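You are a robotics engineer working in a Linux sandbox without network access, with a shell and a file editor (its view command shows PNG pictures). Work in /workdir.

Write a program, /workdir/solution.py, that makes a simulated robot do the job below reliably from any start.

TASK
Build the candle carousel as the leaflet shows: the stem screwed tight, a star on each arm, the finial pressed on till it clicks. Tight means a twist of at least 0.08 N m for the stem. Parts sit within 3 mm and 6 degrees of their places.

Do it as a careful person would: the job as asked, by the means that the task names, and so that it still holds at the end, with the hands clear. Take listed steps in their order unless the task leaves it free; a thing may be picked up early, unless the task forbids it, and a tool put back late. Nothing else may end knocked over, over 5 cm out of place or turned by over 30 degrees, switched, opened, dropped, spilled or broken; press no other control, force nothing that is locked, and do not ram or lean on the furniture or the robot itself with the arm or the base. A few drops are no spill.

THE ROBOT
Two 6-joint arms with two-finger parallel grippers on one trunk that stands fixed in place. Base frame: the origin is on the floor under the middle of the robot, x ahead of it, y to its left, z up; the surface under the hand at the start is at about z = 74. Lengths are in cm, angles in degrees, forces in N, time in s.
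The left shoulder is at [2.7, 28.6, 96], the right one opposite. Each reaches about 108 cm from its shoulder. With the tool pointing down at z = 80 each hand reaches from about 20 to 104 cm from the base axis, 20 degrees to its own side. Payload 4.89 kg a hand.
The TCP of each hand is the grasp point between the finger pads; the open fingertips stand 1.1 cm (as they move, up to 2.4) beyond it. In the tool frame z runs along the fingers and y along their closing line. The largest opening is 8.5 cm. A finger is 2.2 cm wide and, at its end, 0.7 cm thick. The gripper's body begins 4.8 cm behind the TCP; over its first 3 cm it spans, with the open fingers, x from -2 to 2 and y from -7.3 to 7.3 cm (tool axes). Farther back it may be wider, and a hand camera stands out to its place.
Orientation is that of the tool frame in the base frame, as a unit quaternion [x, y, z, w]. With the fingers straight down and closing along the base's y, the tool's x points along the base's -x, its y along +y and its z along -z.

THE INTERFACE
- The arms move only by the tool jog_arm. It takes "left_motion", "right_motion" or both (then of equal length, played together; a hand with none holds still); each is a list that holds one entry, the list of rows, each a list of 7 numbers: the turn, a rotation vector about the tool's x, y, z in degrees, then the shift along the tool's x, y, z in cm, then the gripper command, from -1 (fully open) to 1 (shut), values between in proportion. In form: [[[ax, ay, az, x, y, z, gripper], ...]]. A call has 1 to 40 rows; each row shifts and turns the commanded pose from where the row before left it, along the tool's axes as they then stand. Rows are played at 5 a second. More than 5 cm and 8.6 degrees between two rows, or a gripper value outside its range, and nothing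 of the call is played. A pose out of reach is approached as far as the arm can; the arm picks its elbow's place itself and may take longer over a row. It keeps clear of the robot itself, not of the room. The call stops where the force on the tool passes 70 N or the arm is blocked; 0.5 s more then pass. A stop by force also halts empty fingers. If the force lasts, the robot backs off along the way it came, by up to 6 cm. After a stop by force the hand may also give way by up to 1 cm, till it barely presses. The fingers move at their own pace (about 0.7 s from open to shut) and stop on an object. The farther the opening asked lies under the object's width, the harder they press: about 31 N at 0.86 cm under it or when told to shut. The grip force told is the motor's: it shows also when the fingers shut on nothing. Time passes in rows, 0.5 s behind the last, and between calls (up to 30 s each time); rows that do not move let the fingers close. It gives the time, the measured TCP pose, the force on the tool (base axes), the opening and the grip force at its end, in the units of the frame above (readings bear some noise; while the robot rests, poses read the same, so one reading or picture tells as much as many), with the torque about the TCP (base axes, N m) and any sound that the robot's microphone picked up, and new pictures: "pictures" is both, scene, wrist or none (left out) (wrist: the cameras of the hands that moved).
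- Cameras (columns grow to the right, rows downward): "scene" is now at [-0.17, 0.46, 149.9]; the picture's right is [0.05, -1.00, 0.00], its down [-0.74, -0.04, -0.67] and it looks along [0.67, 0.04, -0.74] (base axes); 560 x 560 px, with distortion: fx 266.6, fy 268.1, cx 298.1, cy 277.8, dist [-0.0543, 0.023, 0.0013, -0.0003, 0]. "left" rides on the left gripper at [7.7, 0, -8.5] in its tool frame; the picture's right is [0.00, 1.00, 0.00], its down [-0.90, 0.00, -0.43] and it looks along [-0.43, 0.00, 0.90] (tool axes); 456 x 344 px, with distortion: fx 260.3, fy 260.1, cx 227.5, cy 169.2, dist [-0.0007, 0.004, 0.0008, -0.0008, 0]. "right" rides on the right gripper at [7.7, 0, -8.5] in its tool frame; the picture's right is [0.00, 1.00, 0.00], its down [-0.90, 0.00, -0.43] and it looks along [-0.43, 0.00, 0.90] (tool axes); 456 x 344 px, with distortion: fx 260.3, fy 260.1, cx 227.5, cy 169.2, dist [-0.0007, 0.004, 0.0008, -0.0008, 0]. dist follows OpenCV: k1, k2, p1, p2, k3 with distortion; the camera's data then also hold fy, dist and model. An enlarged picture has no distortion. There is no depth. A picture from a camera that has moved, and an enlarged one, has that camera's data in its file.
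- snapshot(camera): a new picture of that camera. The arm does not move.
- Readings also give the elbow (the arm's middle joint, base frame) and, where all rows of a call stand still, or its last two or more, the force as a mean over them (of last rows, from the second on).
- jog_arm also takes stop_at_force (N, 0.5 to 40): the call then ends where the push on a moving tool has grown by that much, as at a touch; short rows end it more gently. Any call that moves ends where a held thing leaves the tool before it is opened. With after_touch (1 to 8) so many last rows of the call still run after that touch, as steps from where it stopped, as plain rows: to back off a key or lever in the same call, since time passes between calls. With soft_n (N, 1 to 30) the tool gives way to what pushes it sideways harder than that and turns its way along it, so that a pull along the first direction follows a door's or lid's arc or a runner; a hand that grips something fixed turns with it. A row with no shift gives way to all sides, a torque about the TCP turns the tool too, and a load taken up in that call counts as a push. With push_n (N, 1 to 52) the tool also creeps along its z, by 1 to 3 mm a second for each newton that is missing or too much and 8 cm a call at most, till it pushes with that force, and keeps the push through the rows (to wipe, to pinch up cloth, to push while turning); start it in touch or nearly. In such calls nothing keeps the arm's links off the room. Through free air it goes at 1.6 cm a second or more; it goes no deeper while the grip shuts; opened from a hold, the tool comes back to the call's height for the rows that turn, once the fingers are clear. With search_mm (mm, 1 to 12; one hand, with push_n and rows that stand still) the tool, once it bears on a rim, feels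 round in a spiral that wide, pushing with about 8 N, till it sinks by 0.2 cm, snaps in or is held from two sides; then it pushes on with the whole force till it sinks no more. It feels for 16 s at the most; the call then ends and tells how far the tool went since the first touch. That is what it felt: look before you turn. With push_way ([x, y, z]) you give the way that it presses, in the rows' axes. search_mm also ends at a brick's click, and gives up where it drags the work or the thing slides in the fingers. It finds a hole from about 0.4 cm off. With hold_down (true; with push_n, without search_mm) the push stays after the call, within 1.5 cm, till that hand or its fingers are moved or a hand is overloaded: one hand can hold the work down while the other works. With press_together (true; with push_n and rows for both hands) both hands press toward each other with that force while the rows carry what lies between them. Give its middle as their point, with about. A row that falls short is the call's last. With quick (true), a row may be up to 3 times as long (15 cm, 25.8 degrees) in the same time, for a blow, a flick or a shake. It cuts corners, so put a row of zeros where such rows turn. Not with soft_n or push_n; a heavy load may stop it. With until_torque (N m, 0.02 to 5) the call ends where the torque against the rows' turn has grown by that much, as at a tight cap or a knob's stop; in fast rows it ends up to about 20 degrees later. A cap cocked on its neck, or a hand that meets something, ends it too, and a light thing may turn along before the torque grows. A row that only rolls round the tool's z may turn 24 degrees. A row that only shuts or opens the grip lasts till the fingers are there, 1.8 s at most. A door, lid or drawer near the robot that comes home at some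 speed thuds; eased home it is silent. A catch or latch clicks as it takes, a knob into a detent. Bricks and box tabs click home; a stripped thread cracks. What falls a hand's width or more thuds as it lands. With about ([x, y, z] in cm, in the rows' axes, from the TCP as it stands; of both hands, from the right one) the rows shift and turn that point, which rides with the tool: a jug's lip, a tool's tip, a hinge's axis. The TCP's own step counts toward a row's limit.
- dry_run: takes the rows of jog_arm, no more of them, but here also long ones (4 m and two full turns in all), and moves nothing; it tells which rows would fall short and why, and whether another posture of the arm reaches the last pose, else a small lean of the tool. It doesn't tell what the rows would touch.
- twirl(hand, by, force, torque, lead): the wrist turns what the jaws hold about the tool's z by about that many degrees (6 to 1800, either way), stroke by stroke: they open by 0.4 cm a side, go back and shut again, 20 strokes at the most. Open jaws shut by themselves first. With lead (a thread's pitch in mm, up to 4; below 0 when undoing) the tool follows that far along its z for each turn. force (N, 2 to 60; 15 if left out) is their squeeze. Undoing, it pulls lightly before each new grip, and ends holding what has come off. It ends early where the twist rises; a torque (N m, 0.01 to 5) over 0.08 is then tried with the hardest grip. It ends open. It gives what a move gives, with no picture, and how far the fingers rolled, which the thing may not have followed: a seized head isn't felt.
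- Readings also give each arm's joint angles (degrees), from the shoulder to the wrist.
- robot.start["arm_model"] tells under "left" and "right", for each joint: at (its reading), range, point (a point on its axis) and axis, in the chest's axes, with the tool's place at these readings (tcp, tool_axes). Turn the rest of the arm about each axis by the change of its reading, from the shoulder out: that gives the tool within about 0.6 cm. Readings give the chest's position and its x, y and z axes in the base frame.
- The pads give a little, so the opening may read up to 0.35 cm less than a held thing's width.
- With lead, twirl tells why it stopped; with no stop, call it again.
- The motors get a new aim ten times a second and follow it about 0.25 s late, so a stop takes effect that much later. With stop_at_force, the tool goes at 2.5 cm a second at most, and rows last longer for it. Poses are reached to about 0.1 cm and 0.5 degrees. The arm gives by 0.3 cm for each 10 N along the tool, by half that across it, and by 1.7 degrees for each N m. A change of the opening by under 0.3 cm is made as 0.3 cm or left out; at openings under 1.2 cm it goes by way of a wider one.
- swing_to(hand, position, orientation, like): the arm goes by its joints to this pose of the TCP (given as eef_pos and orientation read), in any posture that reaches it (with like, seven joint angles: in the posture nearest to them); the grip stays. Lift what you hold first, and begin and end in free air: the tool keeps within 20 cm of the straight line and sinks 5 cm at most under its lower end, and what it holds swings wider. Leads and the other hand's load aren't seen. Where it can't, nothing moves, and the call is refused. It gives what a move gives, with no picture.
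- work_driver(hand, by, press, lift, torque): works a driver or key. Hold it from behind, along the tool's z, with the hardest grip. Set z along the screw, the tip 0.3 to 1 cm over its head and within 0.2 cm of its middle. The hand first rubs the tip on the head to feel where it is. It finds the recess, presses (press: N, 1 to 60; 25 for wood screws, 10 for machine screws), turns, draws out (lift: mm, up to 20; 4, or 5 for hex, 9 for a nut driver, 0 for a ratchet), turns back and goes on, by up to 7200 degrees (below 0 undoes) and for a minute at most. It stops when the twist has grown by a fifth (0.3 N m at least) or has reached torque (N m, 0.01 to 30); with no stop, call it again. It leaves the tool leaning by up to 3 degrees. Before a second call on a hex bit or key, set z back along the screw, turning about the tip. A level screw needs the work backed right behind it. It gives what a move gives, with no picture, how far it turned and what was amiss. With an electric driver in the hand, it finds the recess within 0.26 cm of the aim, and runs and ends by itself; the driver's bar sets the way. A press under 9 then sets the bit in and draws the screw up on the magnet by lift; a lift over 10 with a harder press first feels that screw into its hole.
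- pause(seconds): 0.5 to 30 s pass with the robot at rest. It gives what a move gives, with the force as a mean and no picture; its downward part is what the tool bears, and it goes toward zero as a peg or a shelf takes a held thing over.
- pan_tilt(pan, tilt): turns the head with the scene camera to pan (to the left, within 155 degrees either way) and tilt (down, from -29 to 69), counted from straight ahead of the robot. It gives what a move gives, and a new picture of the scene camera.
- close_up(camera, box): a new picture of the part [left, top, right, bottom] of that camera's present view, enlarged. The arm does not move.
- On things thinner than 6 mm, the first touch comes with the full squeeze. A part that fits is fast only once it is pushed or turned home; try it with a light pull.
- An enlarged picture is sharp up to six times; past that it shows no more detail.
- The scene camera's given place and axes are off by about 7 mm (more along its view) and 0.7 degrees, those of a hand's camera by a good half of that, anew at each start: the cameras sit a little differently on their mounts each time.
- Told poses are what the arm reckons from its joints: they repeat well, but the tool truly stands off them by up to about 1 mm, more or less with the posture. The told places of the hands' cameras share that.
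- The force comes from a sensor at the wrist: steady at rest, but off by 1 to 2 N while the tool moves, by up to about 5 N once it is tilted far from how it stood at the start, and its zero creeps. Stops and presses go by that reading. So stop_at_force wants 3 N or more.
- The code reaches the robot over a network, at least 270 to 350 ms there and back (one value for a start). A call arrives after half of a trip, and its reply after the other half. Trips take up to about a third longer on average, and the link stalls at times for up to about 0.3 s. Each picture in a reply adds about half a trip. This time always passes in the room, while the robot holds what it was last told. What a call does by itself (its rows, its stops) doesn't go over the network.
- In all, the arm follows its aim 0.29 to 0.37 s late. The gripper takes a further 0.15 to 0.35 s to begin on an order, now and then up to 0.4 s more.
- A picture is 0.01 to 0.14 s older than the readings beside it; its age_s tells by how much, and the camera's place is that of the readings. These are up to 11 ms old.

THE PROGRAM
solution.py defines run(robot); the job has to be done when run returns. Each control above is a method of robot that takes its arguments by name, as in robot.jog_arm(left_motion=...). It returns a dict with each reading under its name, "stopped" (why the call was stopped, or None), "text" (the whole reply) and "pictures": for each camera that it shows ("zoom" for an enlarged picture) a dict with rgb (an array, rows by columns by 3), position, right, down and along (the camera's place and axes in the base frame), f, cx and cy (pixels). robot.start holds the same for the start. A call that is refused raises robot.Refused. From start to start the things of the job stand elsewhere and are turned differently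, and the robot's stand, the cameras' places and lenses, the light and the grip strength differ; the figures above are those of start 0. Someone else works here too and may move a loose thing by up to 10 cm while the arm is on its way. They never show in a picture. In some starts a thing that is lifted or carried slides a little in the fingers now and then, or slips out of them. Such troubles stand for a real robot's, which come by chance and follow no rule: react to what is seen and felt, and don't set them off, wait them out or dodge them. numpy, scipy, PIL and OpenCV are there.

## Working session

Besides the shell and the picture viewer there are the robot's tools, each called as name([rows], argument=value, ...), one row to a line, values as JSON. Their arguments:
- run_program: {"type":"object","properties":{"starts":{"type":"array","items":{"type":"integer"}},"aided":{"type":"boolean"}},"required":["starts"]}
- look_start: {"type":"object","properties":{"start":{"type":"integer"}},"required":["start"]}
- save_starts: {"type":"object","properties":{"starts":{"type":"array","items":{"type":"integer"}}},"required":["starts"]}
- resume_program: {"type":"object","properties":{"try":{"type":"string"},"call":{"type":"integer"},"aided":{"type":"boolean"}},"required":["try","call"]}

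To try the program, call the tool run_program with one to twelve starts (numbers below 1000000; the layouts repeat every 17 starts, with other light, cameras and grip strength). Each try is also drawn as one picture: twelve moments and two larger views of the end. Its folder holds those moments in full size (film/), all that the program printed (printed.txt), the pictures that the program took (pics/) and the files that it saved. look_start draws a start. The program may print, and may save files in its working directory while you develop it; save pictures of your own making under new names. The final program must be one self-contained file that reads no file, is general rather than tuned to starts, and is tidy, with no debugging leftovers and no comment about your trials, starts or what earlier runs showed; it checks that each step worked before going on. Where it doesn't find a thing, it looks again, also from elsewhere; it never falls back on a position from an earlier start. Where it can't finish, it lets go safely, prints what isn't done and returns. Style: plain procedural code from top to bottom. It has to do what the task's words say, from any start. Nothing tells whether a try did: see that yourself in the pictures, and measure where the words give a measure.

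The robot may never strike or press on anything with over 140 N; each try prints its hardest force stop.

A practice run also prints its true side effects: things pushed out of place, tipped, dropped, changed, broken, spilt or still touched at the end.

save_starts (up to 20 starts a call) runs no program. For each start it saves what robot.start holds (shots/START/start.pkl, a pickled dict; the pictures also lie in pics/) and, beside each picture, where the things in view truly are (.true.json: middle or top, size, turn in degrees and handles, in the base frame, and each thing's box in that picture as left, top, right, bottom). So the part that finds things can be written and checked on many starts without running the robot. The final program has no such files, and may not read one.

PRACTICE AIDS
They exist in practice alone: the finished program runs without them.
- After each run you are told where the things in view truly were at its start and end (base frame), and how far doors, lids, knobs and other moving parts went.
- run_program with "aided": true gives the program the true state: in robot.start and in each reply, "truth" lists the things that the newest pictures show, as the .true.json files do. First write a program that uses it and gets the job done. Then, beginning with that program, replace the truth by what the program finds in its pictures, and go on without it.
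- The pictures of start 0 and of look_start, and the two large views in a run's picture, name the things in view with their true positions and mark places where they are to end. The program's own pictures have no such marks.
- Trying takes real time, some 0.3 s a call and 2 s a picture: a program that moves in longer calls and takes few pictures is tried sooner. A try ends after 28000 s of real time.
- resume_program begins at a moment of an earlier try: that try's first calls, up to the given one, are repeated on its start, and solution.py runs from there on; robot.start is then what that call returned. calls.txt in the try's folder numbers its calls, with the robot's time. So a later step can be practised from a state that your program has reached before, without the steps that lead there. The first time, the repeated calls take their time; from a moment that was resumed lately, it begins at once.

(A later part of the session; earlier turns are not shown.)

run_program(starts=[6,9,11], aided=true)

```text
start 6: the program ran to its end; ended at 361 s after 192 calls; force stops 0; side effects: none; picture: runs/016_start6/film.png
truly, at the start (base frame, cm): carousel base middle [87.1, -4.4, 75.3], turned -65.0 degrees; red tea light middle [81.9, -18.1, 74.7], turned -161.0 degrees; red tea light middle [77.0, -24.5, 74.7], turned -174.0 degrees; red tea light middle [84.0, -24.6, 74.7], turned -158.0 degrees; three-armed crown middle [82.8, 19.8, 76.1], turned -96.0 degrees; star charm middle [93.8, -28.7, 78.9], turned -175.0 degrees; star charm middle [94.5, -35.6, 78.9], turned -175.0 degrees; star charm middle [95.1, -42.6, 78.9], turned -175.0 degrees; fan wheel middle [85.7, 31.5, 76.4], turned -96.0 degrees; stem middle [83.3, 9.6, 82.7],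 turned 174.0 degrees; finial middle [77.0, -29.3, 75.3], turned 168.0 degrees; peg board middle [84.5, 20.6, 75.4], turned -96.0 degrees; star stand middle [94.6, -35.6, 77.6], turned -85.0 degrees
truly, at the end (base frame, cm): carousel base middle [71.4, -2.0, 75.3], turned -81.0 degrees; red tea light middle [69.9, -6.0, 75.6], turned -151.0 degrees; red tea light middle [68.6, 1.6, 75.6], turned -107.0 degrees; red tea light middle [75.7, -1.3, 75.6], turned -129.0 degrees; three-armed crown middle [82.8, 19.8, 76.1], turned -96.0 degrees; star charm middle [93.8, -28.7, 78.9], turned -175.0 degrees; star charm middle [94.5, -35.6, 78.9], turned -175.0 degrees; star charm middle [95.1, -42.6, 78.9], turned -175.0 degrees; fan wheel middle [85.7, 31.5, 76.4], turned -96.0 degrees; stem middle [79.7, -1.7, 74.8], turned 169.0 degrees; finial middle [77.0, -29.3, 75.3], turned 168.0 degrees; peg board middle [84.5, 20.6, 75.4], turned -96.0 degrees; star stand middle [94.6, -35.6, 77.6], turned -85.0 degrees
t=57.0 Setback: the tea light was not where the fingers came down.
t=213.0 Setback: the stem slipped out of the fingers.
t=232.2 Setback: no grip on the stem is in reach.
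t=255.8 Setback: no grip on the stem is in reach.
t=293.0 Setback: no grip on the stem is in reach.
t=315.7 Setback: no grip on the stem is in reach.
t=354.2 Setback: no grip on the stem is in reach.
t=354.2 Not done: the stem, the crown, the stars, the fan, the finial
real 425s

start 9: the program ran to its end; ended at 619 s after 295 calls; force stops 0; side effects: none; picture: runs/016_start9/film.png
truly, at the start (base frame, cm): carousel base middle [89.3, -8.0, 75.3], turned -90.0 degrees; red tea light middle [74.0, -16.4, 74.7], turned -153.0 degrees; red tea light middle [83.7, -27.4, 74.7], turned 150.0 degrees; red tea light middle [75.0, -27.4, 74.7], turned -150.0 degrees; three-armed crown middle [89.7, 19.5, 76.1], turned -66.0 degrees; star charm middle [94.9, -21.5, 78.9], turned 178.0 degrees; star charm middle [94.7, -28.5, 78.9], turned 178.0 degrees; star charm middle [94.5, -35.5, 78.9], turned 178.0 degrees; fan wheel middle [86.3, 31.1, 76.4], turned -66.0 degrees; stem middle [95.3, 11.0, 82.7], turned -156.0 degrees; finial middle [80.8, -44.6, 75.3], turned -179.0 degrees; peg board middle [90.8, 21.0, 75.4], turned -66.0 degrees
truly, at the end (base frame, cm): carousel base middle [71.2, -1.9, 75.3], turned -90.0 degrees; red tea light middle [75.6, -1.9, 75.6], turned -153.0 degrees; red tea light middle [69.0, 1.9, 75.6], turned -179.0 degrees; red tea light middle [69.0, -5.8, 75.6], turned -136.0 degrees; three-armed crown middle [69.6, -1.9, 86.5], turned -90.0 degrees; star charm middle [74.5, -7.6, 84.7], turned -60.0 degrees; star charm middle [64.6, -1.9, 84.7], turned 180.0 degrees; star charm middle [74.4, 3.8, 84.7], turned 59.0 degrees; fan wheel middle [71.2, -2.0, 88.6], turned -103.0 degrees; stem middle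 [71.2, -1.9, 83.2], turned -170.0 degrees; finial middle [71.2, -1.9, 91.2], turned -150.0 degrees; peg board middle [90.8, 21.0, 75.4], turned -66.0 degrees; star stand middle [94.9, -28.5, 77.6], turned -92.0 degrees
t=615.2 The carousel is built.
real 823s

start 11: the program ran to its end; ended at 700 s after 319 calls; force stops 0; side effects: none; picture: runs/016_start11/film.png
truly, at the start (base frame, cm): carousel base middle [85.5, -5.9, 75.3], turned -57.0 degrees; red tea light middle [79.8, -21.2, 74.7], turned 169.0 degrees; red tea light middle [77.2, -28.8, 74.7], turned 170.0 degrees; red tea light middle [85.3, -39.5, 74.7], turned -172.0 degrees; three-armed crown middle [88.5, 19.3, 76.1], turned -101.0 degrees; star charm middle [93.4, -24.4, 78.9], turned -178.0 degrees; star charm middle [93.6, -31.4, 78.9], turned -178.0 degrees; star charm middle [93.9, -38.4, 78.9], turned -178.0 degrees; fan wheel middle [92.4, 30.8, 76.4], turned -101.0 degrees; stem middle [88.1, 9.2, 82.7], turned 169.0 degrees; finial middle [79.4, -40.6, 75.3], turned 169.0 degrees; peg board middle [90.3, 20.0, 75.4], turned -101.0 degrees
truly, at the end (base frame, cm): carousel base middle [71.4, -2.0, 75.3], turned -60.0 degrees; red tea light middle [71.4, -6.3, 75.6], turned -176.0 degrees; red tea light middle [75.3, 0.1, 75.6], turned -160.0 degrees; red tea light middle [67.5, 0.2, 75.6], turned -152.0 degrees; three-armed crown middle [70.0, -2.8, 86.5], turned -61.0 degrees; star charm middle [77.0, -5.4, 84.7], turned -31.0 degrees; star charm middle [65.6, -5.1, 84.7], turned -152.0 degrees; star charm middle [71.5, 4.6, 84.7], turned 90.0 degrees; fan wheel middle [71.4, -2.0, 88.6], turned -136.0 degrees; stem middle [71.4, -2.0, 83.2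], turned 155.0 degrees; finial middle [71.4, -2.0, 91.2], turned -161.0 degrees; peg board middle [90.3, 20.0, 75.4], turned -101.0 degrees; star stand middle [93.8, -31.4, 77.6], turned -88.0 degrees
t=90.4 Setback: the tea light was not where the fingers came down.
t=696.1 The carousel is built.
real 927s
```

```bash
cd /workdir; grep -n "left the tool" runs/016_start*/log.txt | cut -c1-200; sed -n 8,32p runs/016_start6/log.txt | cut -c1-190; echo ...; sed -n '/stem 0/,$p' runs/016_start6/log.txt | cut -c1-190 | head -50; grep -B8 PRINT runs/016_start11/log.txt | cut -c1-190 | head -12
```

```text
runs/016_start6/log.txt:82:[118|208.7]     jog_arm l (76.09 3.07 89.83) F (1.2 0.2 0.5) gap 0.0 stopped in row 6 (left hand): the held thing left the tool; the commanded pose is now the  
[19|26.1]    sight base 0.58 (87.13 -4.42 73.99) yaw 24.8 tilt 0.1 d (0.04 -0.01 0.04) (-0.1 0.1 -0.1) 0.5s
[20|28.5] home_in miss (0.033 -0.014 0.047)
[21|30.4] set_fingers 0.0 -> 0.56 F(-2.6 1.0 1.6)
[23|37.0] set_fingers 1.6 -> 1.58 F(-1.1 0.1 0.4)
[25|38.8]    sight base 0.57 (71.44 -1.97 73.98) yaw 8.6 tilt 0.0 d (0.05 0.07 0.04) (-0.0 0.0 -16.3) 1.3s
[29|45.1] survey sta(95.1 -42.6) sta(94.4 -35.6) sta(93.7 -28.6) bas(71.2 -2.0) tea(84.0 -24.8) tea(76.8 -24.4) tea(82.0 -18.0) fan(85.6 31.2) ste(83.2 9.6) cro(84.0 19.6) fin(77.2 -29.2)
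[29|45.1] choose_grasp tea light att (4 -14 -5 -19) lean 15
[31|49.9]    sight tea light 0.77 (84.06 -24.63 74.05) yaw -0.0 tilt 0.0 d (0.06 0.17 0.05) (-0.0 0.0 -0.0) 0.3s
[31|49.9] is_seated tea light False d (8.28 -23.32 -0.84) tilt 0.0 dyaw -8.6
[31|49.9] choose_grasp tea light att (5 -14 -5 -19) lean 15
[34|54.6]    sight tea light 0.04 (82.64 -23.95 74.03) yaw -0.0 tilt 0.0 d (-1.42 0.68 -0.01) (-0.0 0.0 -0.0) 0.2s
[35|57.0] PRINT Setback: the tea light was not where the fingers came down.
[39|61.3] survey sta(95.1 -42.6) sta(94.4 -35.6) sta(93.7 -28.6) bas(71.2 -2.0) tea(83.2 -32.0) tea(76.8 -24.8) tea(82.0 -18.4) fan(85.6 31.2) ste(83.2 9.6) cro(84.0 19.6) fin(77.2 -29.6)
[39|61.3] changed_places (83.6 -31.6) (84.0 -24.4) (111.6 -10.0) (106.4 -6.4) (111.6 -4.0)
[41|65.7]    search_place tea light 0.70 (83.34 -31.76 74.03) yaw -0.0 tilt 0.5 d (-0.26 -0.16 0.03) (-0.4 0.4 -0.0) 1.1s
[43|69.9]    search_place tea light 0.78 (83.35 -31.77 74.04) yaw -0.0 tilt 0.2 d (0.01 -0.01 0.01) (0.4 -0.1 -0.0) 0.5s
[45|74.5]    search_place tea light 0.76 (83.38 -31.73 74.05) yaw -0.0 tilt 0.2 d (0.02 0.04 0.01) (-0.1 -0.1 0.0) 0.6s
[45|74.5] search_place (83.34 -31.76 74.09) yaw 0.0 tilt 0.6
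[45|74.5] is_seated tea light False d (7.55 -30.44 -0.80) tilt 0.6 dyaw -8.5
[45|74.5] choose_grasp tea light att (-2 -14 0 2) lean 15
[48|80.7]    sight tea light 0.78 (83.36 -31.74 74.06) yaw 0.0 tilt 0.4 d (0.03 0.02 -0.02) (0.1 -0.1 0.0) 0.3s
[48|80.7] home_in miss (-0.002 -0.006 -0.047)
[49|84.0] set_fingers 0.0 -> 3.76 F(-0.6 -0.4 -0.8)
[52|89.7]    sight base 0.58 (71.40 -1.97 73.96) yaw 8.6 tilt 0.0 d (-0.03 0.01 -0.02) (-0.0 0.0 0.0) 0.7s
[53|89.7]    measure_load tea light 0.68 (75.82 -1.31 78.67) yaw 23.4 tilt 0.1 d (0.01 0.01 -0.23) (-0.0 -0.2 0.0) 0.4s
...
[111|193.8]    sight stem 0.71 (83.22 9.70 75.15) yaw 0.0 tilt 0.1 d (0.02 0.10 -0.05) (0.0 0.1 0.0) 0.3s
[111|193.8] is_seated stem False d (11.78 11.67 -0.74) tilt 0.1 dyaw -8.6
[111|193.8] choose_grasp stem att (-13 -15 -0 -2) lean 15
[114|200.8]    sight stem 0.77 (83.35 9.67 75.05) yaw -0.0 tilt 0.3 d (0.13 -0.04 -0.10) (-0.0 0.2 -0.0) 0.3s
[115|203.0] home_in miss (0.003 -0.041 -0.055)
[116|204.6] set_fingers 0.0 -> 1.49 F(1.0 -0.1 0.1)
[118|208.7]     jog_arm l (76.09 3.07 89.83) F (1.2 0.2 0.5) gap 0.0 stopped in row 6 (left hand): the held thing left the tool; the commanded pose is now the  
[119|210.5] set_fingers 2.5 -> 2.48 F(1.0 0.2 0.2)
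[120|213.0] PRINT Setback: the stem slipped out of the fingers.
[124|217.0] survey sta(95.1 -42.6) sta(94.4 -35.6) sta(93.7 -28.6) bas(71.6 -2.0) fan(85.6 31.2) ste(84.4 19.6) cro(84.0 19.6) fin(77.2 -29.6)
[124|217.0] changed_places (80.8 4.4) (80.0 -0.4) (78.8 -4.8) (89.6 12.4) (85.2 10.8)
[126|221.8]    search_place stem 0.52 (81.76 5.57 74.38) yaw -105.6 tilt 89.3 d (0.96 1.17 0.38) (79.9 60.9 -80.8) 2.5s
[128|227.5]    search_place stem 0.56 (81.67 5.55 74.35) yaw -105.2 tilt 88.8 d (-0.09 -0.02 -0.04) (-0.7 -0.6 0.0) 0.5s
[130|232.2]    search_place stem 0.59 (81.36 5.76 75.04) yaw 77.9 tilt 93.6 d (-0.31 0.21 0.69) (-2.8 4.8 -0.0) 0.5s
[130|232.2] search_place (81.36 5.75 75.02) yaw 77.6 tilt 92.1
[130|232.2] is_seated stem False d (9.92 7.71 -0.86) tilt 92.1 dyaw 69.0
[130|232.2] PRINT Setback: no grip on the stem is in reach.
[134|238.7] survey sta(95.1 -42.6) sta(94.4 -35.6) sta(93.7 -28.6) bas(71.2 -2.0) fan(85.6 31.2) ste(84.4 19.6) cro(84.0 19.6) fin(80.4 4.4)
[134|238.7] changed_places (81.2 4.4) (80.0 0.0) (78.8 -4.4) (89.6 12.4) (102.4 -44.8)
[136|243.3]    sight stem 0.06 (82.55 8.56 75.16) yaw -0.0 tilt 2.9 d (-0.68 -1.14 0.01) (-2.8 0.8 -0.0) 0.3s
[138|246.0]    search_place stem 0.46 (82.05 7.08 74.47) yaw 80.6 tilt 100.7 d (0.85 2.68 0.47) (82.5 73.0 -67.8) 2.3s
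[140|251.3]    search_place stem 0.35 (81.74 7.12 75.25) yaw 78.9 tilt 99.1 d (-0.32 0.04 0.78) (3.6 -1.6 0.2) 0.3s
[142|255.8]    search_place stem 0.59 (81.25 5.74 75.17) yaw 78.4 tilt 96.0 d (-0.49 -1.38 -0.08) (-0.0 -3.1 0.0) 0.5s
[142|255.8] search_place (81.39 5.75 74.99) yaw 76.1 tilt 91.9
[142|255.8] is_seated stem False d (9.95 7.72 -0.90) tilt 91.9 dyaw 67.5
[142|255.8] PRINT Setback: no grip on the stem is in reach.
[146|262.2] survey sta(95.5 -43.0) sta(94.8 -36.0) sta(94.1 -29.0) bas(71.6 -2.0) fan(85.6 31.2) ste(84.8 19.6) cro(80.8 3.6) fin(77.2 -29.6)
[146|262.2] changed_places (81.2 4.4) (80.0 0.0) (78.8 -4.4) (89.6 12.4) (85.6 10.0)
[148|266.9]    sight stem 0.08 (82.83 8.39 75.16) yaw -0.0 tilt 3.5 d (-0.40 -1.32 0.01) (-3.3 1.0 -0.0) 0.3s
[150|269.4]    search_place stem 0.49 (83.25 7.16 72.85) yaw 80.2 tilt 93.5 d (2.05 2.76 -1.15) (80.2 66.0 -75.6) 1.7s
[152|274.3]    search_place stem 0.33 (82.58 6.58 73.10) yaw 80.6 tilt 97.7 d (-0.68 -0.58 0.25) (-2.3 4.2 -0.1) 0.4s
[154|279.1]    search_place stem 0.38 (82.79 6.99 73.51) yaw 81.5 tilt 99.8 d (0.21 0.41 0.42) (-1.7 2.1 -0.1) 0.5s
[154|279.1] search_place None
[156|282.7]    search_place stem 0.52 (81.64 5.69 74.62) yaw -106.0 tilt 89.6 d (1.64 5.69 0.62) (80.0 61.2 -80.5) 2.3s
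[158|288.3]    search_place stem 0.55 (81.70 5.54 74.33) yaw -105.2 tilt 88.7 d (0.06 -0.15 -0.29) (-0.5 -0.9 0.0) 0.5s
[160|293.0]    search_place stem 0.59 (81.38 5.77 75.02) yaw 77.9 tilt 93.6 d (-0.32 0.23 0.69) (-3.0 4.9 -0.0) 0.3s
[160|293.0] search_place (81.37 5.75 75.01) yaw 77.6 tilt 92.0
[160|293.0] is_seated stem False d (9.92 7.71 -0.88) tilt 92.0 dyaw 69.0
[160|293.0] PRINT Setback: no grip on the stem is in reach.
[164|299.3] survey sta(95.1 -42.6) sta(94.4 -35.6) sta(93.7 -28.6) bas(71.2 -2.0) fan(85.6 31.2) ste(84.4 19.6) cro(84.0 19.6) fin(77.2 -29.2)
[164|299.3] changed_places (80.8 4.0) (79.6 -0.4) (79.2 -5.2) (89.6 12.4) (85.2 10.8)
[166|303.7]    sight stem 0.08 (82.30 8.49 75.17) yaw -0.1 tilt 4.6 d (-0.92 -1.21 0.02) (-4.2 1.8 -0.0) 0.2s
[168|306.2]    search_place stem 0.57 (82.75 5.43 73.13) yaw 74.1 tilt 91.9 d (1.95 1.43 -0.87) (80.3 63.8 -77.6) 1.8s
[170|311.2]    search_place stem 0.43 (81.59 5.62 74.37) yaw 76.5 tilt 93.5 d (-1.17 0.19 1.24) (-2.0 1.6 -0.0) 0.3s
[172|315.7]    search_place stem 0.59 (81.36 5.79 75.03) yaw 77.4 tilt 95.0 d (-0.23 0.17 0.65) (-0.2 1.5 -0.0) 0.4s
[172|315.7] search_place (81.36 5.76 75.01) yaw 75.0 tilt 91.9
[172|315.7] is_seated stem False d (9.91 7.72 -0.88) tilt 91.9 dyaw 66.4
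[172|315.7] PRINT Setback: no grip on the stem is in reach.
[176|321.9] survey sta(95.1 -42.6) sta(94.4 -35.6) sta(93.7 -28.6) bas(71.2 -2.0) fan(85.6 31.2) ste(84.8 19.6) cro(80.4 3.2) fin(77.2 -29.2)
[176|321.9] changed_places (81.2 4.4) (80.0 0.0) (78.8 -4.4) (89.6 12.8) (77.6 -8.8)
[46|77.1] set_fingers 4.8 -> 4.85 F(0.0 0.9 -0.4)
[48|78.9]    sight tea light 0.82 (75.22 0.21 74.92) yaw 29.3 tilt 0.3 d (0.04 -0.05 0.04) (0.1 0.2 -0.0) 0.5s
[48|78.9] is_seated tea light True d (0.04 -0.05 0.04) tilt 0.3 dyaw 0.0
[48|78.9] choose_grasp tea light att (-7 -15 -2 -7) lean 15
[50|83.3]    sight tea light 0.80 (85.37 -39.44 74.05) yaw 0.0 tilt 0.1 d (0.17 0.16 0.05) (0.1 0.1 -0.0) 0.3s
[50|83.3] is_seated tea light False d (17.82 -39.79 -0.83) tilt 0.1 dyaw -149.3
[50|83.3] choose_grasp tea light att (-7 -15 -2 -8) lean 15
[53|88.0]    sight tea light 0.09 (86.72 -39.39 74.01) yaw 0.0 tilt 0.1 d (1.34 0.05 -0.04) (0.0 0.0 -0.0) 0.3s
[54|90.4] PRINT Setback: the tea light was not where the fingers came down.
--
[308|677.4]    measure_load finial 0.53 (71.50 -1.88 89.92) yaw 29.7 tilt 0.8 d (-0.01 -0.00 -0.00) (0.3 0.7 0.0) 0.3s
[308|677.4] is_seated finial True d (0.16 0.02 -0.05) tilt 0.8 dyaw 0.1
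```

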